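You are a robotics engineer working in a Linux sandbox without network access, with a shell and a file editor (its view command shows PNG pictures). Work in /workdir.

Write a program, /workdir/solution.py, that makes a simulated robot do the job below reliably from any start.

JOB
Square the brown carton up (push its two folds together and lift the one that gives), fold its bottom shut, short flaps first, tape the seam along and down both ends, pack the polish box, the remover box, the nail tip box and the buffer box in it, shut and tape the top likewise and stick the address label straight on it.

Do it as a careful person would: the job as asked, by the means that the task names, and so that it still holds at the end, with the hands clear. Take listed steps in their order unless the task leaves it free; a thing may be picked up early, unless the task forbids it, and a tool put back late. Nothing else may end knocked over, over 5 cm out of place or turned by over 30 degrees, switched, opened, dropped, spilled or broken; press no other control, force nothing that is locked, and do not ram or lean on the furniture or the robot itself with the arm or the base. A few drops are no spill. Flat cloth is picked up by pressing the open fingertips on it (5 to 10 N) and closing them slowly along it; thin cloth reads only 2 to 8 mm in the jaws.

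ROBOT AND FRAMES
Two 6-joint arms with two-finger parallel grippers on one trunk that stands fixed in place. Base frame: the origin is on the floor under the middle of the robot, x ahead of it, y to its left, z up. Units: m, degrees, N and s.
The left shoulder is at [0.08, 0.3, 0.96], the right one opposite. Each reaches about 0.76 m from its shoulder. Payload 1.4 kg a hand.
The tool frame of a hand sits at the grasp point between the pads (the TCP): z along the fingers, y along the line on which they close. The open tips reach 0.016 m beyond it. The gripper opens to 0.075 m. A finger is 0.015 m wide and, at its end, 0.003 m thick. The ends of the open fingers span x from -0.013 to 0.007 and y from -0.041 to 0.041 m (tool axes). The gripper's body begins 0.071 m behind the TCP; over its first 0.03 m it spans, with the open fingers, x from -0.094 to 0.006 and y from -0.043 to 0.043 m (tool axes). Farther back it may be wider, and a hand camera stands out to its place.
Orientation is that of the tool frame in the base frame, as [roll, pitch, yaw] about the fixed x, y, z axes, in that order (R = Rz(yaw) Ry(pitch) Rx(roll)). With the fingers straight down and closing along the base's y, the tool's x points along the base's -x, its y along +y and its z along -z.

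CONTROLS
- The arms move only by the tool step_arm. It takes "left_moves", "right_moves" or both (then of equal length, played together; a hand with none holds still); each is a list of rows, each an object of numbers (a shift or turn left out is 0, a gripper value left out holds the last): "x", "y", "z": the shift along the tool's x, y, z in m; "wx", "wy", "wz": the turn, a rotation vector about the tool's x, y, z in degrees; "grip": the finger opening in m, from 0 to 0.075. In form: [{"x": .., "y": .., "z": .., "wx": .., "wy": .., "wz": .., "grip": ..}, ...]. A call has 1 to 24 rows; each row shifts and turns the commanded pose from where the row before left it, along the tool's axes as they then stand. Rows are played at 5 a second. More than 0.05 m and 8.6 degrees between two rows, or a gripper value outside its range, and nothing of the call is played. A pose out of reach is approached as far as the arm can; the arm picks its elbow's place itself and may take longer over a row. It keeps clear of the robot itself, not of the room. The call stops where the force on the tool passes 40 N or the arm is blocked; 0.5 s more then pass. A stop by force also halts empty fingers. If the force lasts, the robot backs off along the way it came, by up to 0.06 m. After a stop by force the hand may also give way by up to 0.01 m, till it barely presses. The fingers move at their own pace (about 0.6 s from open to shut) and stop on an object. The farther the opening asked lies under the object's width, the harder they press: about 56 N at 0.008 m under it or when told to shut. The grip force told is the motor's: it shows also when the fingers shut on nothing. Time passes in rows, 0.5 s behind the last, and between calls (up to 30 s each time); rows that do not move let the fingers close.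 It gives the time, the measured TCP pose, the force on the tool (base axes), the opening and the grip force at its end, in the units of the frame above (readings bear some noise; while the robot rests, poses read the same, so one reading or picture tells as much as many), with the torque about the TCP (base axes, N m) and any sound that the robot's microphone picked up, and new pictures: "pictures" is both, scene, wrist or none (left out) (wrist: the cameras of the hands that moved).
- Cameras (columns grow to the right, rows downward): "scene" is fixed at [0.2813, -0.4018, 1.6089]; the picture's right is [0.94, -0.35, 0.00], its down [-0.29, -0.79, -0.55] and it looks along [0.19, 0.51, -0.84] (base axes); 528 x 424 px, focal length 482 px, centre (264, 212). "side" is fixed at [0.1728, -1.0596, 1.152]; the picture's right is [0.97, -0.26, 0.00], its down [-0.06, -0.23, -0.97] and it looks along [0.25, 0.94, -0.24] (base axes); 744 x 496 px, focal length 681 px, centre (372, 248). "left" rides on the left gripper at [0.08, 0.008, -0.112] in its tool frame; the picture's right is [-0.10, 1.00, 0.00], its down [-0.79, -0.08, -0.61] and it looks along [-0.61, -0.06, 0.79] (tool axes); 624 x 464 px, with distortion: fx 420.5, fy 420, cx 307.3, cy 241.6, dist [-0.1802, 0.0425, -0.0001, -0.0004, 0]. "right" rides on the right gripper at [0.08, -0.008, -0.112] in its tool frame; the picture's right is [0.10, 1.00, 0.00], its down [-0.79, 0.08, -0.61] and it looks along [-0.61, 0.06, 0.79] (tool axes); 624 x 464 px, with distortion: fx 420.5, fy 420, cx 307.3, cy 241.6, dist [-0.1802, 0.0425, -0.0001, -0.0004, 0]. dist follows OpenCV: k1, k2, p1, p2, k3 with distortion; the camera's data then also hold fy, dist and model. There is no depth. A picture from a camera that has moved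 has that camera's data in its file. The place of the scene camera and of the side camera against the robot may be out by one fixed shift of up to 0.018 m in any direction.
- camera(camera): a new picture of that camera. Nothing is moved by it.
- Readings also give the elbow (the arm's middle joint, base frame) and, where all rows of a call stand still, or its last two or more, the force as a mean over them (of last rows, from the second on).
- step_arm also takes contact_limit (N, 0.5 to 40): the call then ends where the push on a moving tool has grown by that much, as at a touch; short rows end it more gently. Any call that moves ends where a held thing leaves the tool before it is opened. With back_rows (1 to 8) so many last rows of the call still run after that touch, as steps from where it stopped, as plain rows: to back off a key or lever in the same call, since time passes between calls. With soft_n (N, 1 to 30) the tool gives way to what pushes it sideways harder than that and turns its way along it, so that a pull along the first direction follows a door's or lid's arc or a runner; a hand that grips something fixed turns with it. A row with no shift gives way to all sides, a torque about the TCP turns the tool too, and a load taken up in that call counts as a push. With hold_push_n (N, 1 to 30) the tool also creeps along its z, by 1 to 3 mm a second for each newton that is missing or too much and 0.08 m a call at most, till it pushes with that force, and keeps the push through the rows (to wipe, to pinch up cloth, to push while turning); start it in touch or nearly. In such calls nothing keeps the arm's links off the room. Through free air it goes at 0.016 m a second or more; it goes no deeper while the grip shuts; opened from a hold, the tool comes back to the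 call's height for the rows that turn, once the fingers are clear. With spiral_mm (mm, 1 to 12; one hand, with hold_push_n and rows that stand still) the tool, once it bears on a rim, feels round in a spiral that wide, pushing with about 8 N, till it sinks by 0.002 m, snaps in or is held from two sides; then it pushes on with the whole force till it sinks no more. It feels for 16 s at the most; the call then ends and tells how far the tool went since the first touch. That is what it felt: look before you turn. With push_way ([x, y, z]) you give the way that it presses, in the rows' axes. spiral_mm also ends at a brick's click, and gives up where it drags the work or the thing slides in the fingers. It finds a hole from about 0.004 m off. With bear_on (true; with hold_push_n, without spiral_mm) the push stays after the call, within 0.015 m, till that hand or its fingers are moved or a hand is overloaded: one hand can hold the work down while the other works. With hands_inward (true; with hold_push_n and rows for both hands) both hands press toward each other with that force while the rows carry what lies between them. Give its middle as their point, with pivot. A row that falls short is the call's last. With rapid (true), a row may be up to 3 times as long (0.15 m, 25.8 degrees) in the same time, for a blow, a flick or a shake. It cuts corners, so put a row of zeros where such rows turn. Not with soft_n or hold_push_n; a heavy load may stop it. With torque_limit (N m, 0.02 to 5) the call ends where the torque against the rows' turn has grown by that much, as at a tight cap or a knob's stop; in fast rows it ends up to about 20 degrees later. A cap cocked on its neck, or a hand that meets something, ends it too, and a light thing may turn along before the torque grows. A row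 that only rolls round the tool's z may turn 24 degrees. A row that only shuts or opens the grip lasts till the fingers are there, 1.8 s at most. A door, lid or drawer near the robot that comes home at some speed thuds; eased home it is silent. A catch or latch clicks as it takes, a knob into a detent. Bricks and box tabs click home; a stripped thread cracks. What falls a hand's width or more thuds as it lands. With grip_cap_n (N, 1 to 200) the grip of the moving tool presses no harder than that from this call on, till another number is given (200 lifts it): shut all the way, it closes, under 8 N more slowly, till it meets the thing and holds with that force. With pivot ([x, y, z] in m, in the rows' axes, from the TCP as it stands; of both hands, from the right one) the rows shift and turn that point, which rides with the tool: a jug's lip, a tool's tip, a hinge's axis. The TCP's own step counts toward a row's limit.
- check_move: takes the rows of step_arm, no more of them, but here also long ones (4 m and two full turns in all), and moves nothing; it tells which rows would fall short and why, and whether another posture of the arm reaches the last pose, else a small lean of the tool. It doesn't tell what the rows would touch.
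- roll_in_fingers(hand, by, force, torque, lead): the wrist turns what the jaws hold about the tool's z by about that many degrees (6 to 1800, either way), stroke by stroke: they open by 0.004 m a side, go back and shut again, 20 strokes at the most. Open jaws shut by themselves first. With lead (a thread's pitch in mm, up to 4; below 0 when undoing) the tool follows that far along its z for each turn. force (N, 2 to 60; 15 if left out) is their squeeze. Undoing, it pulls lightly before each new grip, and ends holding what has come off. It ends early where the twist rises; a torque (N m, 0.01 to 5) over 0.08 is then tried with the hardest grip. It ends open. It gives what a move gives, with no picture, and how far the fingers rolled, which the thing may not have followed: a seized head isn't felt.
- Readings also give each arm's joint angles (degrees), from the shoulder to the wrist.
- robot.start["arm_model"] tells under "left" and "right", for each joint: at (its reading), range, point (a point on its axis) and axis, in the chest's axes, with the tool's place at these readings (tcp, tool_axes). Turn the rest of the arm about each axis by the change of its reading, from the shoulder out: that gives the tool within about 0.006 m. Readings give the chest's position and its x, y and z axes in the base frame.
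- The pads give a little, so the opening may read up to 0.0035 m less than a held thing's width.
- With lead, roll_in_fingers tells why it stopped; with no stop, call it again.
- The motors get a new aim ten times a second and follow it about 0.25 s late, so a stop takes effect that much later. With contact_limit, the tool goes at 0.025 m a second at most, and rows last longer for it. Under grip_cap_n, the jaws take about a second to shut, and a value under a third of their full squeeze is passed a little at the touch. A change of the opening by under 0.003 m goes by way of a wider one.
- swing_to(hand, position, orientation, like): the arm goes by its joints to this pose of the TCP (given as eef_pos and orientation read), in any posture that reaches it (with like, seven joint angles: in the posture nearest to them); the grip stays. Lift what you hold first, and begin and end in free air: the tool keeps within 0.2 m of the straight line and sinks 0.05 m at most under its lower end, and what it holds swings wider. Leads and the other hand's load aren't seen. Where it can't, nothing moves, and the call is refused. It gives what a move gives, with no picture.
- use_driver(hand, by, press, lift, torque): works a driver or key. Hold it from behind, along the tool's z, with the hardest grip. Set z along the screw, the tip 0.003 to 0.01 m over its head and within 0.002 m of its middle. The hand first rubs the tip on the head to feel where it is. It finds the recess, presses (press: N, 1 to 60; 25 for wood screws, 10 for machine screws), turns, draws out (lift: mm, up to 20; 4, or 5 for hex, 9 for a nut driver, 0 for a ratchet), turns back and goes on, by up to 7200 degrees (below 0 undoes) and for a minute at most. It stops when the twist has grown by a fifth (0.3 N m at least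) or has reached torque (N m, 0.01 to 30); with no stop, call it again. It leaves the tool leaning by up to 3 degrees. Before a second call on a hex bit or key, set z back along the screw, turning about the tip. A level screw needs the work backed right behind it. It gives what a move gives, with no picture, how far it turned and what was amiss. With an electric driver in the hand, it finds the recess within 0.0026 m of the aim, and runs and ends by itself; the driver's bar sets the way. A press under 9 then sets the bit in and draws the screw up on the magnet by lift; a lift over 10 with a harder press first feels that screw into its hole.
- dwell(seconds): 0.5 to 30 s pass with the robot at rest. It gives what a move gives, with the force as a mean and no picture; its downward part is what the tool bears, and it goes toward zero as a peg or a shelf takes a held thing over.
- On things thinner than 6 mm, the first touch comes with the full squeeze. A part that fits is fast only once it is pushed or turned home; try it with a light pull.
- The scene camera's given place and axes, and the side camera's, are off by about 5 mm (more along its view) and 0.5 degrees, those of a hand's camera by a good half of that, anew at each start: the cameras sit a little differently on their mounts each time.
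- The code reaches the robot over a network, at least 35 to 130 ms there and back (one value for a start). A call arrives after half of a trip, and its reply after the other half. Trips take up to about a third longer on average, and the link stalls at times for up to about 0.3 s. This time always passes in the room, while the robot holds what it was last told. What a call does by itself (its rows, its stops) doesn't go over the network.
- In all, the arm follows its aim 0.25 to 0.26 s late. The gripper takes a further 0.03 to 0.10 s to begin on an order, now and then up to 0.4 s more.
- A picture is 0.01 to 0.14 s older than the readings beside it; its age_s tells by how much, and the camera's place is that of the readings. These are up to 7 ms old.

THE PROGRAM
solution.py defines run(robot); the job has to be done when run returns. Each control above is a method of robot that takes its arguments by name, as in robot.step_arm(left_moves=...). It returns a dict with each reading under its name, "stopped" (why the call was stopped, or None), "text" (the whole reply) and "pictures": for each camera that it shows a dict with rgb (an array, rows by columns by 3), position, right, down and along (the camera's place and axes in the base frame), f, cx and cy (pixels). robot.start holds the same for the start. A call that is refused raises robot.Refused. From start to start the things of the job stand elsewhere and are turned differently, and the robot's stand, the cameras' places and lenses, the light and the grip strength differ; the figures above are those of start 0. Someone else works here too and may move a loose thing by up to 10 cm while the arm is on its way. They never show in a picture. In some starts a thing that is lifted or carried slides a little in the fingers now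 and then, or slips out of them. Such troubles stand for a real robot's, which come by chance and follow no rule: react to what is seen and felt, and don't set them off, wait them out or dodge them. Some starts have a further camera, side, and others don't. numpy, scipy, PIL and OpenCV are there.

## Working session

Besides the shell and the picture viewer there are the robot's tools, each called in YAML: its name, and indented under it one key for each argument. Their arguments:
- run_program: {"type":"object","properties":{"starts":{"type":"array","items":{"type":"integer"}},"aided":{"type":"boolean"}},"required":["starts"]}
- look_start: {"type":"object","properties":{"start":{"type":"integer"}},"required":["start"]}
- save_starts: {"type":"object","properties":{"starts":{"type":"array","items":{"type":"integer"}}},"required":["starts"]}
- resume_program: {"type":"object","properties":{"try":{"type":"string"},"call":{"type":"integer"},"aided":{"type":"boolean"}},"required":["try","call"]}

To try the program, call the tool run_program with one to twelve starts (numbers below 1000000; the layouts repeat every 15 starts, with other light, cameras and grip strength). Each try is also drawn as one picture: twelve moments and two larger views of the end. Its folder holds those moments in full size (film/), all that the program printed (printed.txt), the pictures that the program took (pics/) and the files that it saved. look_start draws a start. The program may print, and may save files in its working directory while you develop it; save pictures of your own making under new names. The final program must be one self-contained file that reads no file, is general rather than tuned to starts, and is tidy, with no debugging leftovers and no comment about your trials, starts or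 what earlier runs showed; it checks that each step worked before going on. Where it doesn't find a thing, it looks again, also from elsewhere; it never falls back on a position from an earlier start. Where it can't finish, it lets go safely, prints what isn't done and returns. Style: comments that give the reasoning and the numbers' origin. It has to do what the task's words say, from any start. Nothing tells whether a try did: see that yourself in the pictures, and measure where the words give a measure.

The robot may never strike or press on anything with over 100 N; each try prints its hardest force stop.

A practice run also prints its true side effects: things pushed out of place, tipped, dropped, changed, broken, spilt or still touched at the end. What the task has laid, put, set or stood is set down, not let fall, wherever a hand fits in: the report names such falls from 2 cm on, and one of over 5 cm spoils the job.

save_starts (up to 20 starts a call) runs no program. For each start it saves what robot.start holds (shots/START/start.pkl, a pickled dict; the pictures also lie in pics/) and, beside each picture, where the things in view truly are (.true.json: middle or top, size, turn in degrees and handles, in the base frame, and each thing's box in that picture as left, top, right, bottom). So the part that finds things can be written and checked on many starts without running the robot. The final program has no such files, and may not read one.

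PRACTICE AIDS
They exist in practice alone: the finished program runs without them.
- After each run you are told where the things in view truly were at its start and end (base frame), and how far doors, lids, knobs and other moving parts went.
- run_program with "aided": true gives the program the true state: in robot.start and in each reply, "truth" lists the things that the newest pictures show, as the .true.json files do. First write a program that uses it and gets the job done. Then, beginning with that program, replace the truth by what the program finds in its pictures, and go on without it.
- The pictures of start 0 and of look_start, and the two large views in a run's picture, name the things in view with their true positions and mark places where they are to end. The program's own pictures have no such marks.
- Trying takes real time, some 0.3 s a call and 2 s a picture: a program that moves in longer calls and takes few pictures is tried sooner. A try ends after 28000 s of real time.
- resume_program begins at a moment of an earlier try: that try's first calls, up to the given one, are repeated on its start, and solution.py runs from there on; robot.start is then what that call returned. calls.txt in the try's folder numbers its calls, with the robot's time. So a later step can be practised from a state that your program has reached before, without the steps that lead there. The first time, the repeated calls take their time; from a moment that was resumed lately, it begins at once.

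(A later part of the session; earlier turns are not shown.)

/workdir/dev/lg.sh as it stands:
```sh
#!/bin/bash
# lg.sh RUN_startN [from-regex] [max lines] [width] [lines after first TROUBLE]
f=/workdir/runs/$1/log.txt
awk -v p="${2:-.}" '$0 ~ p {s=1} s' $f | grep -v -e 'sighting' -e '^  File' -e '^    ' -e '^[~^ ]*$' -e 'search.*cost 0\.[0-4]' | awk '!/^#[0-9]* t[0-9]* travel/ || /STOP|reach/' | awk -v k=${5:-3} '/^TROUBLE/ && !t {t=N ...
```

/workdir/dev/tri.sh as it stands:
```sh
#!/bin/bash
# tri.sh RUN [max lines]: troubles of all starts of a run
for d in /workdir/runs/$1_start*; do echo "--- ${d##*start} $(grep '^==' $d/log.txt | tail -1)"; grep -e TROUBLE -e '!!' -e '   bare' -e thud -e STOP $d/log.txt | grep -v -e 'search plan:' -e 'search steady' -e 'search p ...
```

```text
truly, parts that move: brown carton front bottom flap turns from 90 (shut) to 0 (open) degrees: 0 at the start, 0 to 1.2 on the way, 0.9 at the end; brown carton left bottom flap turns from 90 (shut) to 0 (open) degrees: 0 at the start, 0 to 0 on the way, 0 at the end; brown carton back bottom flap turns from 90 (shut) to 0 (open) degrees: 0 at the start, 0 to 0.3 on the way, 0.3 at the end; brown carton left wall turns from 90 (shut) to 0 (open) degrees: 2 at the start, 2 to 135 on the way, 72.3 at the end; brown carton right bottom flap turns from 90 (shut) to 0 (open) degrees: -0 at the start, -0 to -0 on the way, -0 at the end; brown carton back wall turns from 90 (shut) to 0 (open) degrees: 178 at the start, 45 to 178 on the way, 107.7 at the end; brown carton right wall turns from 90 (shut) to 0 (open) degrees: 2 at the start, 2 to 135 on the way, 72.3 at the end; brown carton left top flap turns from 90 (shut) to 0 (open) degrees: 0 at the start, 0 to 0.2 on the way, 0.2 at the end
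FAILED stand_bottom_up Trouble('the carton does not turn over')
C[ 0.441 -0.074  0.815] y4 p-0 r0 w72 bB0 fB1 lB0 rB-0 bT0 lT0 rT-0

start 7: the program ran to its end; ended at 103 s after 54 calls; force stops 2, the hardest at 40 N; side effects: none; picture: runs/067_start7/film.png
truly, at the start (base frame, m): brown carton middle [0.502, -0.121, 0.742], turned -67.0 degrees; polish box middle [0.523, 0.099, 0.763], turned 9.0 degrees; brown carton inside top [0.464, -0.137, 0.818], turned -67.0 degrees; remover box middle [0.51, 0.181, 0.765], turned 9.0 degrees; nail tip box middle [0.645, 0.119, 0.757], turned 9.0 degrees; buffer box middle [0.632, 0.201, 0.759], turned 9.0 degrees; address label middle [0.567, 0.302, 0.821], turned 9.0 degrees; brown carton left bottom flap middle [0.415, -0.125, 0.748], turned to 0.0 degrees (shut 90.0, open 0.0); brown carton front bottom flap middle [0.423, -0.154, 0.742], turned to 0.0 degrees (shut 90.0, open 0.0); brown carton left wall middle [0.491, -0.093, 0.748], turned to 2.0 degrees (shut 90.0, open 0.0); brown carton back bottom flap middle [0.481, -0.292, 0.751], turned to 0.0 degrees (shut 90.0, open 0.0); brown carton right bottom flap middle [0.496, -0.319, 0.744], turned to -0.0 degrees (shut 90.0, open 0.0); brown carton left top flap middle [0.567, -0.061, 0.748], turned to 0.0 degrees (shut 90.0, open 0.0); brown carton back wall middle [0.561, -0.259, 0.751], turned to 178.0 degrees (shut 90.0, open 0.0); green work board middle [0.558, 0.232, 0.743], turned 9.0 degrees; brown carton front top flap middle [0.582, -0.087, 0.742], turned to 0.0 degrees (shut 90.0, open 0.0)
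truly, at the end (base frame, m): brown carton middle [0.502, -0.121, 0.742], turned -67.0 degrees; polish box middle [0.523, 0.099, 0.763], turned 9.0 degrees; brown carton inside top [0.464, -0.137, 0.818], turned -67.0 degrees; remover box middle [0.51, 0.181, 0.765], turned 9.0 degrees; nail tip box middle [0.645, 0.119, 0.757], turned 9.0 degrees; buffer box middle [0.632, 0.201, 0.759], turned 9.0 degrees; address label middle [0.567, 0.302, 0.821], turned 9.0 degrees; brown carton right wall middle [0.572, -0.287, 0.744], turned to 2.0 degrees (shut 90.0, open 0.0); brown carton right bottom flap middle [0.496, -0.319, 0.744], turned to -0.0 degrees (shut 90.0, open 0.0); brown carton back wall middle [0.561, -0.259, 0.751], turned to 178.0 degrees (shut 90.0, open 0.0); brown carton back bottom flap middle [0.481, -0.292, 0.751], turned to 0.0 degrees (shut 90.0, open 0.0); red tape gun middle [0.525, -0.491, 0.775], turned -7.0 degrees; brown work board middle [0.541, -0.498, 0.743], turned -97.0 degrees; brown carton left wall middle [0.491, -0.093, 0.748], turned to 2.0 degrees (shut 90.0, open 0.0); brown carton back top flap middle [0.64, -0.225, 0.751], turned to 0.0 degrees (shut 90.0, open 0.0); brown carton left top flap middle [0.567, -0.061, 0.748], turned to 0.0 degrees (shut 90.0, open 0.0)
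truly, parts that move: brown carton left bottom flap turns from 90 (shut) to 0 (open) degrees: 0 at the start, 0 to 0 on the way, 0 at the end; brown carton front bottom flap turns from 90 (shut) to 0 (open) degrees: 0 at the start, 0 to 0 on the way, 0 at the end; brown carton left wall turns from 90 (shut) to 0 (open) degrees: 2 at the start, 2 to 2 on the way, 2 at the end; brown carton back bottom flap turns from 90 (shut) to 0 (open) degrees: 0 at the start, 0 to 0 on the way, 0 at the end; brown carton right bottom flap turns from 90 (shut) to 0 (open) degrees: -0 at the start, -0 to -0 on the way, -0 at the end; brown carton left top flap turns from 90 (shut) to 0 (open) degrees: 0 at the start, 0 to 0 on the way, 0 at the end; brown carton back wall turns from 90 (shut) to 0 (open) degrees: 178 at the start, 178 to 178 on the way, 178 at the end; brown carton front top flap turns from 90 (shut) to 0 (open) degrees: 0 at the start, 0 to 0 on the way, 0 at the end
FAILED square_up Trouble('stopped in row 1 (right hand): the force on the tool passed its limit at 40 N (the readings
C[ 0.532 -0.19   0.747] y23 p-1 r0 w2 bB0 lB0 rB-0 bT0 lT0

start 8: the program ran to its end; ended at 276 s after 149 calls; force stops 0; side effects: none; picture: runs/067_start8/film.png
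truly, at the start (base frame, m): brown carton middle [0.408, -0.027, 0.742], turned -79.0 degrees; polish box middle [0.51, 0.195, 0.763], turned 72.0 degrees; brown carton inside top [0.367, -0.035, 0.818], turned -79.0 degrees; remover box middle [0.431, 0.22, 0.765], turned 72.0 degrees; nail tip box middle [0.548, 0.312, 0.757], turned 72.0 degrees; buffer box middle [0.469, 0.337, 0.759], turned 72.0 degrees; address label middle [0.35, 0.326, 0.821], turned 72.0 degrees; label feeder middle [0.313, 0.337, 0.783], turned 72.0 degrees; green work board middle [0.408, 0.286, 0.743], turned 72.0 degrees; brown carton left bottom flap middle [0.321, -0.014, 0.748], turned to 0.0 degrees (shut 90.0, open 0.0); brown carton front bottom flap middle [0.323, -0.044, 0.742], turned to 0.0 degrees (shut 90.0, open 0.0); brown carton left wall middle [0.402, 0.002, 0.748], turned to 2.0 degrees (shut 90.0, open 0.0); brown carton back bottom flap middle [0.352, -0.191, 0.751], turned to 0.0 degrees (shut 90.0, open 0.0); brown carton left top flap middle [0.483, 0.018, 0.748], turned to 0.0 degrees (shut 90.0, open 0.0); brown carton right bottom flap middle [0.362, -0.22, 0.744], turned to -0.0 degrees (shut 90.0, open 0.0); brown carton back wall middle [0.437, -0.174, 0.751], turned to 178.0 degrees (shut 90.0, open 0.0)
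truly, at the end (base frame, m): brown carton middle [0.375, 0.019, 0.742], turned -80.0 degrees; polish box middle [0.51, 0.195, 0.763], turned 72.0 degrees; brown carton inside top [0.334, 0.012, 0.818], turned -80.0 degrees; remover box middle [0.431, 0.22, 0.765], turned 72.0 degrees; nail tip box middle [0.548, 0.312, 0.757], turned 72.0 degrees; buffer box middle [0.469, 0.337, 0.759], turned 72.0 degrees; address label middle [0.35, 0.326, 0.821], turned 72.0 degrees; brown carton back bottom flap middle [0.297, -0.031, 0.891], turned to 0.1 degrees (shut 90.0, open 0.0); brown carton left bottom flap middle [0.278, 0.092, 0.817], turned to 0.0 degrees (shut 90.0, open 0.0); brown carton right bottom flap middle [0.316, -0.118, 0.816], turned to 0.1 degrees (shut 90.0, open 0.0); brown carton left wall middle [0.359, 0.107, 0.817], turned to 76.4 degrees (shut 90.0, open 0.0); brown carton back wall middle [0.382, -0.015, 0.891], turned to 103.6 degrees (shut 90.0, open 0.0); brown carton right wall middle [0.397, -0.103, 0.816], turned to 76.4 degrees (shut 90.0, open 0.0); brown carton left top flap middle [0.441, 0.121, 0.817], turned to 1.4 degrees (shut 90.0, open 0.0); brown carton back top flap middle [0.467, 0.0, 0.891], turned to 0.1 degrees (shut 90.0, open 0.0); label feeder middle [0.313, 0.337, 0.783], turned 72.0 degrees
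truly, parts that move: brown carton left bottom flap turns from 90 (shut) to 0 (open) degrees: 0 at the start, 0 to 0 on the way, 0 at the end; brown carton front bottom flap turns from 90 (shut) to 0 (open) degrees: 0 at the start, 0 to 1.1 on the way, 0.7 at the end; brown carton left wall turns from 90 (shut) to 0 (open) degrees: 2 at the start, 2 to 135 on the way, 76.4 at the end; brown carton back bottom flap turns from 90 (shut) to 0 (open) degrees: 0 at the start, 0 to 0.1 on the way, 0.1 at the end; brown carton left top flap turns from 90 (shut) to 0 (open) degrees: 0 at the start, 0 to 1.4 on the way, 1.4 at the end; brown carton right bottom flap turns from 90 (shut) to 0 (open) degrees: -0 at the start, -0 to 0.1 on the way, 0.1 at the end; brown carton back wall turns from 90 (shut) to 0 (open) degrees: 178 at the start, 45 to 178 on the way, 103.6 at the end; brown carton right wall turns from 90 (shut) to 0 (open) degrees: 2 at the start, 2 to 135 on the way, 76.4 at the end
FAILED stand_bottom_up Trouble('the carton does not turn over')
C[0.378 0.002 0.816] y10 p0 r0 w76 bB0 lB0 rB0 bT0 lT1

start 9: the program ran to its end; ended at 788 s after 401 calls; force stops 0; side effects: none; picture: runs/067_start9/film.png
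truly, at the start (base frame, m): brown carton middle [0.441, -0.099, 0.742], turned -98.0 degrees; polish box middle [0.509, 0.089, 0.763], turned 28.0 degrees; brown carton inside top [0.399, -0.092, 0.818], turned -98.0 degrees; remover box middle [0.469, 0.162, 0.765], turned 28.0 degrees; nail tip box middle [0.617, 0.147, 0.757], turned 28.0 degrees; buffer box middle [0.578, 0.22, 0.759], turned 28.0 degrees; address label middle [0.483, 0.295, 0.821], turned 28.0 degrees; brown carton front bottom flap middle [0.355, -0.086, 0.742], turned to 0.0 degrees (shut 90.0, open 0.0); brown carton left bottom flap middle [0.364, -0.057, 0.748], turned to 0.0 degrees (shut 90.0, open 0.0); brown carton back bottom flap middle [0.333, -0.234, 0.751], turned to 0.0 degrees (shut 90.0, open 0.0); brown carton right bottom flap middle [0.333, -0.264, 0.744], turned to -0.0 degrees (shut 90.0, open 0.0); brown carton left wall middle [0.445, -0.069, 0.748], turned to 2.0 degrees (shut 90.0, open 0.0); brown carton back wall middle [0.419, -0.247, 0.751], turned to 178.0 degrees (shut 90.0, open 0.0); brown carton right wall middle [0.414, -0.277, 0.744], turned to 2.0 degrees (shut 90.0, open 0.0); brown carton left top flap middle [0.527, -0.081, 0.748], turned to 0.0 degrees (shut 90.0, open 0.0); brown carton front top flap middle [0.526, -0.111, 0.742], turned to 0.0 degrees (shut 90.0, open 0.0)
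truly, at the end (base frame, m): brown carton middle [0.496, -0.238, 0.79], turned -93.0 degrees; polish box middle [0.396, -0.199, 0.764], turned -3.0 degrees; remover box middle [0.396, -0.275, 0.766], turned -3.0 degrees; nail tip box middle [0.403, -0.275, 0.796], turned -3.0 degrees; buffer box middle [0.578, 0.22, 0.759], turned 28.0 degrees; address label middle [0.483, 0.295, 0.821], turned 28.0 degrees; brown carton back top flap middle [0.342, -0.235, 0.876], turned to -1.4 degrees (shut 90.0, open 0.0); brown carton left top flap middle [0.425, -0.13, 0.872], turned to -0.3 degrees (shut 90.0, open 0.0); brown carton right top flap middle [0.414, -0.344, 0.872], turned to -1.2 degrees (shut 90.0, open 0.0); brown carton back wall middle [0.343, -0.235, 0.79], turned to 91.7 degrees (shut 90.0, open 0.0); brown carton front top flap middle [0.495, -0.238, 0.877], turned to 1.5 degrees (shut 90.0, open 0.0); brown carton left wall middle [0.425, -0.13, 0.79], turned to 88.3 degrees (shut 90.0, open 0.0); brown carton right wall middle [0.414, -0.343, 0.79], turned to 88.3 degrees (shut 90.0, open 0.0); brown carton left bottom flap middle [0.424, -0.168, 0.746], turned to 89.7 degrees (shut 90.0, open 0.0); brown carton right bottom flap middle [0.415, -0.305, 0.746], turned to 89.7 degrees (shut 90.0, open 0.0); brown carton front bottom flap middle [0.458, -0.236, 0.742], turned to 90.0 degrees (shut 90.0, open 0.0)
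truly, parts that move: brown carton front bottom flap turns from 90 (shut) to 0 (open) degrees: 0 at the start, -2.4 to 90.3 on the way, 90 at the end; brown carton left bottom flap turns from 90 (shut) to 0 (open) degrees: 0 at the start, -3.4 to 100.6 on the way, 89.7 at the end; brown carton back bottom flap turns from 90 (shut) to 0 (open) degrees: 0 at the start, 0 to 90.3 on the way, 89.9 at the end; brown carton right bottom flap turns from 90 (shut) to 0 (open) degrees: -0 at the start, -4.9 to 98.8 on the way, 89.7 at the end; brown carton left wall turns from 90 (shut) to 0 (open) degrees: 2 at the start, 2 to 135 on the way, 88.3 at the end; brown carton back wall turns from 90 (shut) to 0 (open) degrees: 178 at the start, 45 to 178 on the way, 91.7 at the end; brown carton right wall turns from 90 (shut) to 0 (open) degrees: 2 at the start, 2 to 135 on the way, 88.3 at the end; brown carton left top flap turns from 90 (shut) to 0 (open) degrees: 0 at the start, -0.3 to 8.6 on the way, -0.3 at the end
FAILED pack Trouble('nothing purple of the right size was found')
C[ 0.42  -0.236  0.79 ] y-3 p-90 r0 w88 fB90 lB90 rB90 bT-1 fT2 lT-0 rT-1

start 10: the program ran to its end; ended at 430 s after 236 calls; force stops 0; side effects: none; picture: runs/067_start10/film.png
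truly, at the start (base frame, m): polish box middle [0.396, 0.402, 0.763], turned -91.0 degrees; brown carton inside top [0.485, 0.03, 0.818], turned -107.0 degrees; remover box middle [0.479, 0.4, 0.765], turned -91.0 degrees; nail tip box middle [0.394, 0.279, 0.757], turned -91.0 degrees; buffer box middle [0.477, 0.277, 0.759], turned -91.0 degrees; address label middle [0.588, 0.323, 0.821], turned -91.0 degrees; brown carton back bottom flap middle [0.398, -0.099, 0.751], turned to 0.0 degrees (shut 90.0, open 0.0); brown carton front bottom flap middle [0.443, 0.044, 0.742], turned to 0.0 degrees (shut 90.0, open 0.0); brown carton left bottom flap middle [0.456, 0.071, 0.748], turned to 0.0 degrees (shut 90.0, open 0.0); brown carton right bottom flap middle [0.393, -0.129, 0.744], turned to -0.0 degrees (shut 90.0, open 0.0); green work board middle [0.52, 0.345, 0.743], turned -91.0 degrees; brown carton back wall middle [0.481, -0.125, 0.751], turned to 178.0 degrees (shut 90.0, open 0.0); brown carton left wall middle [0.535, 0.046, 0.748], turned to 2.0 degrees (shut 90.0, open 0.0); brown carton right wall middle [0.472, -0.154, 0.744], turned to 2.0 degrees (shut 90.0, open 0.0); label feeder middle [0.626, 0.323, 0.783], turned -91.0 degrees; brown carton back top flap middle [0.563, -0.151, 0.751], turned to 0.0 degrees (shut 90.0, open 0.0)
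truly, at the end (base frame, m): brown carton middle [0.512, 0.139, 0.76], turned -96.0 degrees; polish box middle [0.396, 0.402, 0.763], turned -91.0 degrees; brown carton inside top [0.469, 0.13, 0.836], turned -96.0 degrees; remover box middle [0.479, 0.4, 0.765], turned -91.0 degrees; nail tip box middle [0.394, 0.279, 0.757], turned -91.0 degrees; buffer box middle [0.458, 0.262, 0.759], turned -95.0 degrees; address label middle [0.588, 0.323, 0.821], turned -91.0 degrees; brown carton left bottom flap middle [0.433, 0.176, 0.783], turned to -0.1 degrees (shut 90.0, open 0.0); brown carton left wall middle [0.515, 0.167, 0.783], turned to 10.4 degrees (shut 90.0, open 0.0); brown carton back bottom flap middle [0.41, -0.001, 0.765], turned to 0.1 degrees (shut 90.0, open 0.0); brown carton front bottom flap middle [0.426, 0.149, 0.761], turned to 0.4 degrees (shut 90.0, open 0.0); brown carton right bottom flap middle [0.41, -0.029, 0.742], turned to 0.1 degrees (shut 90.0, open 0.0); brown carton back wall middle [0.495, -0.01, 0.765], turned to 169.6 degrees (shut 90.0, open 0.0); brown carton right wall middle [0.492, -0.038, 0.742], turned to 10.4 degrees (shut 90.0, open 0.0); green work board middle [0.52, 0.345, 0.743], turned -91.0 degrees; brown carton left top flap middle [0.597, 0.158, 0.784], turned to -0.9 degrees (shut 90.0, open 0.0)
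truly, parts that move: brown carton back bottom flap turns from 90 (shut) to 0 (open) degrees: 0 at the start, 0 to 0.1 on the way, 0.1 at the end; brown carton front bottom flap turns from 90 (shut) to 0 (open) degrees: 0 at the start, 0 to 1.1 on the way, 0.4 at the end; brown carton left bottom flap turns from 90 (shut) to 0 (open) degrees: 0 at the start, -0.1 to 0.1 on the way, -0.1 at the end; brown carton right bottom flap turns from 90 (shut) to 0 (open) degrees: -0 at the start, -0 to 0.1 on the way, 0.1 at the end; brown carton back wall turns from 90 (shut) to 0 (open) degrees: 178 at the start, 77.9 to 178 on the way, 169.6 at the end; brown carton left wall turns from 90 (shut) to 0 (open) degrees: 2 at the start, 2 to 102.1 on the way, 10.4 at the end; brown carton right wall turns from 90 (shut) to 0 (open) degrees: 2 at the start, 2 to 102.1 on the way, 10.4 at the end; brown carton back top flap turns from 90 (shut) to 0 (open) degrees: 0 at the start, -1.3 to 0.2 on the way, -1.2 at the end
FAILED stand_bottom_up Trouble('the carton does not turn over')
C[0.504 0.064 0.763] y-6 p-0 r10 w10 bB0 fB0 lB-0 rB0 lT-1

start 11: the program ran to its end; ended at 443 s after 228 calls; force stops 0; side effects: order gun is still touched; order back bottom is still touched; order front bottom is still touched; picture: runs/067_start11/film.png
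truly, at the start (base frame, m): brown carton middle [0.425, -0.09, 0.742], turned -90.0 degrees; polish box middle [0.625, 0.177, 0.763], turned 89.0 degrees; brown carton inside top [0.382, -0.09, 0.818], turned -90.0 degrees; remover box middle [0.542, 0.179, 0.765], turned 89.0 degrees; nail tip box middle [0.629, 0.3, 0.757], turned 89.0 degrees; buffer box middle [0.546, 0.302, 0.759], turned 89.0 degrees; address label middle [0.434, 0.257, 0.821], turned 89.0 degrees; brown carton left bottom flap middle [0.342, -0.06, 0.748], turned to 0.0 degrees (shut 90.0, open 0.0); brown carton front bottom flap middle [0.338, -0.09, 0.742], turned to 0.0 degrees (shut 90.0, open 0.0); brown carton left wall middle [0.425, -0.06, 0.748], turned to 2.0 degrees (shut 90.0, open 0.0); brown carton back bottom flap middle [0.338, -0.24, 0.751], turned to 0.0 degrees (shut 90.0, open 0.0); label feeder middle [0.396, 0.258, 0.783], turned 89.0 degrees; brown carton back wall middle [0.425, -0.24, 0.751], turned to 178.0 degrees (shut 90.0, open 0.0); brown carton right bottom flap middle [0.342, -0.27, 0.744], turned to -0.0 degrees (shut 90.0, open 0.0); brown carton right wall middle [0.425, -0.27, 0.744], turned to 2.0 degrees (shut 90.0, open 0.0); brown carton left top flap middle [0.507, -0.06, 0.748], turned to 0.0 degrees (shut 90.0, open 0.0)
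truly, at the end (base frame, m): brown carton middle [0.318, -0.024, 0.864], turned -100.0 degrees; polish box middle [0.625, 0.177, 0.763], turned 89.0 degrees; brown carton inside top [0.394, -0.037, 0.906], turned -100.0 degrees; remover box middle [0.542, 0.179, 0.765], turned 89.0 degrees; nail tip box middle [0.629, 0.3, 0.757], turned 89.0 degrees; buffer box middle [0.546, 0.302, 0.759], turned 89.0 degrees; address label middle [0.434, 0.257, 0.821], turned 89.0 degrees; brown carton left bottom flap middle [0.404, 0.027, 0.908], turned to 90.0 degrees (shut 90.0, open 0.0); brown carton front bottom flap middle [0.356, -0.031, 0.912], turned to 90.3 degrees (shut 90.0, open 0.0); brown carton left wall middle [0.412, 0.065, 0.864], turned to 87.5 degrees (shut 90.0, open 0.0); brown carton back bottom flap middle [0.431, -0.051, 0.912], turned to 90.3 degrees (shut 90.0, open 0.0); red tape gun middle [0.452, -0.199, 1.141], turned -11.0 degrees; brown carton back wall middle [0.469, -0.057, 0.864], turned to 92.5 degrees (shut 90.0, open 0.0); brown carton right bottom flap middle [0.383, -0.108, 0.908], turned to 90.0 degrees (shut 90.0, open 0.0); brown carton left top flap middle [0.412, 0.065, 0.781], turned to -0.1 degrees (shut 90.0, open 0.0); brown carton front top flap middle [0.319, -0.024, 0.778], turned to 1.1 degrees (shut 90.0, open 0.0)
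truly, parts that move: brown carton left bottom flap turns from 90 (shut) to 0 (open) degrees: 0 at the start, -2.9 to 98.6 on the way, 90 at the end; brown carton front bottom flap turns from 90 (shut) to 0 (open) degrees: 0 at the start, -0.7 to 90.3 on the way, 90.3 at the end; brown carton left wall turns from 90 (shut) to 0 (open) degrees: 2 at the start, 2 to 135 on the way, 87.5 at the end; brown carton back bottom flap turns from 90 (shut) to 0 (open) degrees: 0 at the start, -2 to 90.3 on the way, 90.3 at the end; brown carton back wall turns from 90 (shut) to 0 (open) degrees: 178 at the start, 45 to 178 on the way, 92.5 at the end; brown carton right bottom flap turns from 90 (shut) to 0 (open) degrees: -0 at the start, -1.5 to 101.9 on the way, 90 at the end; brown carton right wall turns from 90 (shut) to 0 (open) degrees: 2 at the start, 2 to 135 on the way, 87.5 at the end; brown carton left top flap turns from 90 (shut) to 0 (open) degrees: 0 at the start, -0.3 to 0.6 on the way, -0.1 at the end
FAILED tape_seam Trouble('no tape comes onto the seam')
C[ 0.393 -0.04   0.864] y-10 p90 r0 w88 bB90 fB90 lB90 rB90 fT1 lT-0

start 12: the program ran to its end; ended at 818 s after 391 calls; force stops 0; side effects: none; picture: runs/067_start12/film.png
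truly, at the start (base frame, m): brown carton middle [0.471, -0.102, 0.742], turned -112.0 degrees; polish box middle [0.333, 0.25, 0.763], turned -94.0 degrees; brown carton inside top [0.432, -0.087, 0.818], turned -112.0 degrees; remover box middle [0.416, 0.244, 0.765], turned -94.0 degrees; nail tip box middle [0.324, 0.128, 0.757], turned -94.0 degrees; buffer box middle [0.407, 0.122, 0.759], turned -94.0 degrees; address label middle [0.52, 0.162, 0.821], turned -94.0 degrees; brown carton back bottom flap middle [0.335, -0.21, 0.751], turned to 0.0 degrees (shut 90.0, open 0.0); brown carton front bottom flap middle [0.391, -0.07, 0.742], turned to 0.0 degrees (shut 90.0, open 0.0); green work board middle [0.454, 0.186, 0.743], turned -94.0 degrees; brown carton right bottom flap middle [0.328, -0.239, 0.744], turned to -0.0 degrees (shut 90.0, open 0.0); brown carton left bottom flap middle [0.405, -0.044, 0.748], turned to 0.0 degrees (shut 90.0, open 0.0); brown carton back wall middle [0.416, -0.242, 0.751], turned to 178.0 degrees (shut 90.0, open 0.0); label feeder middle [0.558, 0.159, 0.783], turned -94.0 degrees; brown carton right wall middle [0.404, -0.27, 0.744], turned to 2.0 degrees (shut 90.0, open 0.0); brown carton left wall middle [0.482, -0.074, 0.748], turned to 2.0 degrees (shut 90.0, open 0.0)
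truly, at the end (base frame, m): brown carton middle [0.28, -0.068, 0.864], turned -121.0 degrees; polish box middle [0.333, 0.25, 0.763], turned -94.0 degrees; brown carton inside top [0.345, -0.108, 0.906], turned -121.0 degrees; remover box middle [0.416, 0.244, 0.765], turned -94.0 degrees; nail tip box middle [0.324, 0.128, 0.757], turned -94.0 degrees; buffer box middle [0.407, 0.122, 0.759], turned -94.0 degrees; address label middle [0.52, 0.162, 0.821], turned -94.0 degrees; brown carton right bottom flap middle [0.31, -0.167, 0.908], turned to 89.9 degrees (shut 90.0, open 0.0); brown carton right wall middle [0.29, -0.2, 0.864], turned to 89.4 degrees (shut 90.0, open 0.0); brown carton left bottom flap middle [0.38, -0.049, 0.908], turned to 89.9 degrees (shut 90.0, open 0.0); brown carton front bottom flap middle [0.312, -0.088, 0.912], turned to 90.2 degrees (shut 90.0, open 0.0); brown carton left wall middle [0.401, -0.017, 0.864], turned to 89.4 degrees (shut 90.0, open 0.0); brown carton back bottom flap middle [0.378, -0.129, 0.912], turned to 90.1 degrees (shut 90.0, open 0.0); brown carton right top flap middle [0.29, -0.2, 0.782], turned to -0.0 degrees (shut 90.0, open 0.0); brown carton back wall middle [0.41, -0.149, 0.864], turned to 90.6 degrees (shut 90.0, open 0.0); brown carton left top flap middle [0.401, -0.017, 0.782], turned to 0.0 degrees (shut 90.0, open 0.0)
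truly, parts that move: brown carton back bottom flap turns from 90 (shut) to 0 (open) degrees: 0 at the start, -1.6 to 90.3 on the way, 90.1 at the end; brown carton front bottom flap turns from 90 (shut) to 0 (open) degrees: 0 at the start, -1.5 to 90.3 on the way, 90.2 at the end; brown carton right bottom flap turns from 90 (shut) to 0 (open) degrees: -0 at the start, -6 to 102 on the way, 89.9 at the end; brown carton left bottom flap turns from 90 (shut) to 0 (open) degrees: 0 at the start, -2.2 to 99.8 on the way, 89.9 at the end; brown carton back wall turns from 90 (shut) to 0 (open) degrees: 178 at the start, 45 to 178 on the way, 90.6 at the end; brown carton right wall turns from 90 (shut) to 0 (open) degrees: 2 at the start, 2 to 135 on the way, 89.4 at the end; brown carton left wall turns from 90 (shut) to 0 (open) degrees: 2 at the start, 2 to 135 on the way, 89.4 at the end; brown carton right top flap turns from 90 (shut) to 0 (open) degrees: -0 at the start, -0 to -0 on the way, -0 at the end
FAILED tape_seam Trouble('the tape has gaps')
C[ 0.345 -0.109  0.864] y-31 p90 r0 w89 bB90 fB90 lB90 rB90 lT0 rT-0

start 13: the program ran to its end; ended at 1224 s after 619 calls; force stops 0; side effects: none; picture: runs/067_start13/film.png
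truly, at the start (base frame, m): brown carton middle [0.424, -0.13, 0.742], turned -104.0 degrees; polish box middle [0.322, 0.22, 0.763], turned -88.0 degrees; brown carton inside top [0.383, -0.12, 0.819], turned -104.0 degrees; remover box middle [0.405, 0.223, 0.765], turned -88.0 degrees; nail tip box middle [0.326, 0.098, 0.757], turned -88.0 degrees; buffer box middle [0.409, 0.1, 0.759], turned -88.0 degrees; address label middle [0.518, 0.152, 0.821], turned -88.0 degrees; brown carton front bottom flap middle [0.341, -0.109, 0.742], turned to 0.1 degrees (shut 90.0, open 0.0); brown carton left bottom flap middle [0.352, -0.081, 0.748], turned to 0.0 degrees (shut 90.0, open 0.0); brown carton back bottom flap middle [0.304, -0.254, 0.751], turned to 0.0 degrees (shut 90.0, open 0.0); brown carton left wall middle [0.432, -0.101, 0.748], turned to 2.0 degrees (shut 90.0, open 0.0); brown carton right bottom flap middle [0.3, -0.284, 0.744], turned to -0.0 degrees (shut 90.0, open 0.0); green work board middle [0.449, 0.17, 0.743], turned -88.0 degrees; brown carton back wall middle [0.388, -0.275, 0.751], turned to 178.0 degrees (shut 90.0, open 0.0); brown carton right wall middle [0.38, -0.305, 0.745], turned to 2.0 degrees (shut 90.0, open 0.0); brown carton left top flap middle [0.512, -0.121, 0.748], turned to 0.0 degrees (shut 90.0, open 0.0)
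truly, at the end (base frame, m): brown carton middle [0.466, -0.111, 0.79], turned -103.0 degrees; address label middle [0.369, -0.039, 0.84], turned 167.0 degrees; brown carton right top flap middle [0.375, -0.16, 0.834], turned to 89.7 degrees (shut 90.0, open 0.0); brown carton right wall middle [0.366, -0.198, 0.79], turned to 89.7 degrees (shut 90.0, open 0.0); red tape gun middle [0.434, -0.482, 0.775], turned 2.0 degrees; brown carton front top flap middle [0.429, -0.102, 0.838], turned to 90.0 degrees (shut 90.0, open 0.0); brown carton back top flap middle [0.353, -0.085, 0.838], turned to 90.0 degrees (shut 90.0, open 0.0); brown work board middle [0.445, -0.482, 0.743], turned -87.0 degrees; brown carton back wall middle [0.316, -0.076, 0.79], turned to 90.3 degrees (shut 90.0, open 0.0); green work board middle [0.449, 0.17, 0.743], turned -88.0 degrees; brown carton left top flap middle [0.407, -0.027, 0.834], turned to 89.7 degrees (shut 90.0, open 0.0)
truly, parts that move: brown carton front bottom flap turns from 90 (shut) to 0 (open) degrees: 0.1 at the start, 0.1 to 90.3 on the way, 90 at the end; brown carton left bottom flap turns from 90 (shut) to 0 (open) degrees: 0 at the start, -4.3 to 97.7 on the way, 89.7 at the end; brown carton back bottom flap turns from 90 (shut) to 0 (open) degrees: 0 at the start, 0 to 90.3 on the way, 90 at the end; brown carton left wall turns from 90 (shut) to 0 (open) degrees: 2 at the start, 2 to 135 on the way, 89.7 at the end; brown carton right bottom flap turns from 90 (shut) to 0 (open) degrees: -0 at the start, -3.8 to 101.4 on the way, 89.7 at the end; brown carton back wall turns from 90 (shut) to 0 (open) degrees: 178 at the start, 45 to 178 on the way, 90.3 at the end; brown carton right wall turns from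 90 (shut) to 0 (open) degrees: 2 at the start, 2 to 135 on the way, 89.7 at the end; brown carton left top flap turns from 90 (shut) to 0 (open) degrees: 0 at the start, -2.5 to 95.4 on the way, 89.7 at the end
C[ 0.391 -0.094  0.79 ] y-13 p-90 r-0 w90 bT90 fT90 lT90 rT90

start 14: the program ran to its end; ended at 251 s after 139 calls; force stops 0; side effects: none; picture: runs/067_start14/film.png
truly, at the start (base frame, m): brown carton middle [0.509, -0.017, 0.742], turned -106.0 degrees; polish box middle [0.437, 0.236, 0.763], turned -16.0 degrees; brown carton inside top [0.469, -0.005, 0.818], turned -106.0 degrees; remover box middle [0.46, 0.316, 0.765], turned -16.0 degrees; nail tip box middle [0.556, 0.202, 0.757], turned -16.0 degrees; buffer box middle [0.579, 0.282, 0.759], turned -16.0 degrees; address label middle [0.563, 0.401, 0.821], turned -16.0 degrees; brown carton front bottom flap middle [0.426, 0.007, 0.742], turned to 0.0 degrees (shut 90.0, open 0.0); brown carton back bottom flap middle [0.385, -0.137, 0.751], turned to 0.0 degrees (shut 90.0, open 0.0); brown carton left bottom flap middle [0.438, 0.035, 0.748], turned to 0.0 degrees (shut 90.0, open 0.0); brown carton right bottom flap middle [0.38, -0.167, 0.744], turned to -0.0 degrees (shut 90.0, open 0.0); brown carton back wall middle [0.468, -0.161, 0.751], turned to 178.0 degrees (shut 90.0, open 0.0); brown carton left wall middle [0.518, 0.012, 0.748], turned to 2.0 degrees (shut 90.0, open 0.0); green work board middle [0.525, 0.341, 0.743], turned -16.0 degrees; brown carton right wall middle [0.459, -0.19, 0.744], turned to 2.0 degrees (shut 90.0, open 0.0); label feeder middle [0.573, 0.438, 0.783], turned -16.0 degrees
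truly, at the end (base frame, m): brown carton middle [0.459, 0.033, 0.742], turned -81.0 degrees; polish box middle [0.437, 0.236, 0.763], turned -16.0 degrees; brown carton inside top [0.417, 0.027, 0.818], turned -81.0 degrees; remover box middle [0.46, 0.316, 0.765], turned -16.0 degrees; nail tip box middle [0.556, 0.202, 0.757], turned -16.0 degrees; buffer box middle [0.579, 0.282, 0.759], turned -16.0 degrees; address label middle [0.563, 0.401, 0.821], turned -16.0 degrees; brown carton back bottom flap middle [0.378, -0.014, 0.891], turned to 0.1 degrees (shut 90.0, open 0.0); brown carton left bottom flap middle [0.364, 0.109, 0.817], turned to 0.0 degrees (shut 90.0, open 0.0); brown carton right bottom flap middle [0.396, -0.102, 0.816], turned to -0.0 degrees (shut 90.0, open 0.0); brown carton left wall middle [0.445, 0.122, 0.817], turned to 76.6 degrees (shut 90.0, open 0.0); brown carton back wall middle [0.464, -0.001, 0.891], turned to 103.4 degrees (shut 90.0, open 0.0); brown carton right wall middle [0.477, -0.09, 0.816], turned to 76.6 degrees (shut 90.0, open 0.0); brown carton left top flap middle [0.527, 0.133, 0.817], turned to 1.3 degrees (shut 90.0, open 0.0); brown carton back top flap middle [0.549, 0.012, 0.891], turned to 0.1 degrees (shut 90.0, open 0.0); brown carton right top flap middle [0.559, -0.077, 0.816], turned to -0.0 degrees (shut 90.0, open 0.0)
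truly, parts that move: brown carton front bottom flap turns from 90 (shut) to 0 (open) degrees: 0 at the start, 0 to 1.6 on the way, 0.8 at the end; brown carton back bottom flap turns from 90 (shut) to 0 (open) degrees: 0 at the start, 0 to 0.1 on the way, 0.1 at the end; brown carton left bottom flap turns from 90 (shut) to 0 (open) degrees: 0 at the start, 0 to 0 on the way, 0 at the end; brown carton right bottom flap turns from 90 (shut) to 0 (open) degrees: -0 at the start, -0 to -0 on the way, -0 at the end; brown carton back wall turns from 90 (shut) to 0 (open) degrees: 178 at the start, 45 to 178 on the way, 103.4 at the end; brown carton left wall turns from 90 (shut) to 0 (open) degrees: 2 at the start, 2 to 135 on the way, 76.6 at the end; brown carton right wall turns from 90 (shut) to 0 (open) degrees: 2 at the start, 2 to 135 on the way, 76.6 at the end; brown carton right top flap turns from 90 (shut) to 0 (open) degrees: -0 at the start, -0 to -0 on the way, -0 at the end
FAILED stand_bottom_up Trouble('the carton does not turn over')
C[0.461 0.016 0.816] y9 p-0 r0 w77 bB0 fB1 lB0 rB-0 bT0 lT1 rT-0
```

```bash
cd /workdir; dev/tri.sh 067 7
```

```text
--- 1 == job.tape_seam( ) (call 458)
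TROUBLE open_folds:1246 a finger slid over its fold
 search shutting_spot:1383 0.471 -0.149 -14.4 1.88 3.19 cost 1.51 !! 1.6s
 search choose:758 5.8 cost 28.55 !! 0.1s
#300 t581 pick:1774 R[.42 -.024 .767] e[2 2 8] F[2 1 3] w69 STOP 1 (right hand): the force on the tool passed its limit at 40 N (t
TROUBLE pick:1776 the polish box is not between the fingers
 search shutting_spot:1383 0.445 -0.0942 -10.8 28.4 3.49 cost 7.87 !! 2.4s
 search choose:758 30 cost 5.50 !! 0.2s
--- 10 == stand_bottom_up (call 161)
TROUBLE open_folds:1249 the fold did not give
TROUBLE open_folds:1249 the fold did not give
TROUBLE open_folds:1249 the fold did not give
TROUBLE open_folds:1249 the fold did not give
#154 t298 follow:783 L[.362 .352 1.109] e[0 -1 2] F[0 -1 0] w0 heard: thud
TROUBLE tip_over:1328 the carton is not between the fingers
TROUBLE tip_over:1328 the carton is not between the fingers
--- 11 == tape_seam (call 194)
TROUBLE open_folds:1249 the fold did not give
TROUBLE roll:1663 no tape comes onto the seam
--- 12 == tape_seam (call 142)
 search choose:758 17.2 cost 2.16 !! 0.1s
 bare 0.121 0.79 0.78
 bare 0.128 0.81 0.79
 bare 0.000 0.36 0.45
 bare 0.007 0.39 0.45
 bare 0.014 0.41 0.45
 bare 0.020 0.44 0.45
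--- 13 == clear_hands (call 618)
TROUBLE open_folds:1249 the fold did not give
 search choose:758 9.47 cost 6.90 !! 0.1s
 bare 0.121 0.73 0.71
 search look_at:846 34.5 84.5 -0.14 0.291 cost 2.74 !! 0.3s
 search choose:758 50.1 50.4 cost 2.96 !! 0.1s
--- 14 == stand_bottom_up (call 64)
TROUBLE turn_over:1283 the carton does not turn over
--- 3 == tape_seam (call 141)
#208 t409 put_gun_back:1579 R[.319 -.472 .912] e[57 -3 83] F[-1 1 0] w17 STOP 17 (right hand): the held thing left the tool
#232 t464 put_gun_back:1590 R[.248 -.489 .764] e[35 -18 13] F[-9 3 20] w34 STOP 5 (right hand): the force on the tool passed its l
TROUBLE put_gun_back:1590 5 (right hand): the force on the tool passed its limit at 51 N (the readings are from
--- 5 == stand_bottom_up (call 64)
TROUBLE turn_over:1283 the carton does not turn over
--- 7 == square_up (call 50)
#53 t101 travel:777 R[.593 -.372 .853] e[13 -6 -13] F[-33 9 -10] w0 STOP 1 (right hand): the force on the tool passed its limit at
TROUBLE travel:777 1 (right hand): the force on the tool passed its limit at 40 N (the readings are from
#54 t102 square_up:1164 L[.45 -.011 .866] e[1 -5 -50] F[0 0 0] w0 R[.563 -.366 .812] e[-11 7 -90] F[-28 7 -8] w0 STOP 1 (right han
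TROUBLE square_up:1164 1 (right hand): the force on the tool passed its limit at 40 N (the readings are from
--- 8 == stand_bottom_up (call 74)
TROUBLE turn_over:1283 the carton does not turn over
--- 9 == pack (call 297)
TROUBLE pinch:1354 a flap is not between the fingers
 search look_at:846 -66.4 60 5.35 0.5 cost 2.09 !! 0.4s
TROUBLE seek:999 nothing purple of the right size was found
```

```bash
cd /workdir && for s in 5 8 14; do echo "- $s"; dev/lg.sh 067_start$s '== stand_bottom' 40 170 | grep '^#.*tip_over:13\(2\|30\)' | head -$([ $s = 5 ] && echo 9 || echo 3) | sed 's/tip_over://'; done; for s in 1 3 9 11 12 13; do echo -n "- $s: "; dev/lg.sh 067_start$s '== stand_bottom' 12 170 | grep '^#.*tip_over' | head -4 | sed 's/.*| C\[[^]]*\]//' | tr '\n' ';'; echo; done
```

```text
- 5
#70 1324 L[.463 .014 .816] e[3 5 -5] R[.432 -.201 .829] e[0 -5 -4] | C[.477 -.1 .819] y-8 p0 w86 
#71 1326 L[.463 .014 .845] e[2 5 -6] R[.432 -.201 .858] e[0 -5 -5] | C[.474 -.1 .822] y-10 p0 r-2 w85 
#72 1330 L[.431 .01 .929] R[.412 -.197 .931] | C[.445 -.096 .817] y-8 p0 w80 
#85 1324 L[.429 .011 .818] e[2 5 -6] F[0 4 0] R[.401 -.206 .824] e[1 -8 -4] | C[.445 -.103 .817] y-8 p-0 w76 
#86 1326 L[.429 .012 .847] e[3 5 -7] R[.4 -.205 .854] e[0 -6 -4] | C[.443 -.103 .839] y-9 p11 w78 
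#87 1330 L[.436 .013 .927] R[.41 -.2 .926] e[0 -5 -3] | C[.428 -.09 .882] y-3 p47 w76 
#100 1324 L[.398 .036 .811] e[-1 9 -9] F[0 6 0] R[.43 -.186 .828] e[5 -9 -4] F[1 -5 -1] | C[.444 -.075 .816] y8 p-0 w73 
#101 1326 L[.399 .033 .841] e[0 6 -8] R[.427 -.183 .858] e[3 -6 -5] | C[.442 -.074 .831] y7 p-0 r-7 w82 
#102 1330 L[.428 .014 .926] R[.416 -.2 .926] e[0 -4 -3] | C[.426 -.088 .883] y2 p49 w72 
- 8
#80 1324 L[.361 .079 .815] e[-2 7 -9] F[-1 4 1] R[.41 -.136 .827] e[5 -7 -5] F[2 -5 1] | C[.41 -.029 .818] y12 p0 w86 
#81 1326 L[.362 .078 .847] e[-1 5 -7] R[.408 -.135 .857] e[3 -5 -5] | C[.408 -.027 .833] y11 p0 r-8 w74 
#82 1330 L[.364 .097 .927] R[.373 -.116 .928] | C[.374 -.008 .887] y8 p41 r-5 w68 
- 14
#70 1324 L[.515 .09 .817] e[3 5 -4] R[.457 -.118 .83 ] e[-2 -6 -5] F[-1 -4 0] | C[.506 -.023 .819] y-16 p0 w86 
#71 1326 L[.515 .09 .846] e[3 5 -5] R[.458 -.118 .861] e[-1 -5 -5] | C[.505 -.022 .831] y-16 p-0 r-6 w81 
#72 1330 L[.444 .103 .931] R[.456 -.104 .931] | C[.468 .013 .816] y4 p-0 w74 
- 1:  y4 p0 w85 ; y5 p2 r-7 w75 ; y6 p61 r1 w69 ; y6 p62 w65 ;
- 3:  y6 p0 w85 ; y5 p0 r-8 w74 ; y9 p63 w68 ; y9 p66 w63 ;
- 9:  y-10 p0 w86 ; y-10 p0 w86 ; y-12 p0 w84 ;#74 tip_over:1332 L[.468 -.011 .902] R[.443 -.218 .9 ] ;
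- 11:  y-1 p-0 w86 ; y-2 p0 r-8 w77 ; y8 p36 r-4 w67 ; y6 p19 r-6 w66 ;
- 12:  y-22 p0 w86 ; y-22 p10 r-1 w87 ; y-3 p90 r1 w83 ; y-3 p90 r1 w82 ;
- 13:  y-14 p-0 w85 ; y-13 p2 r-1 w84 ; y-6 p41 w83 ; y-5 p22 w83 ;
```

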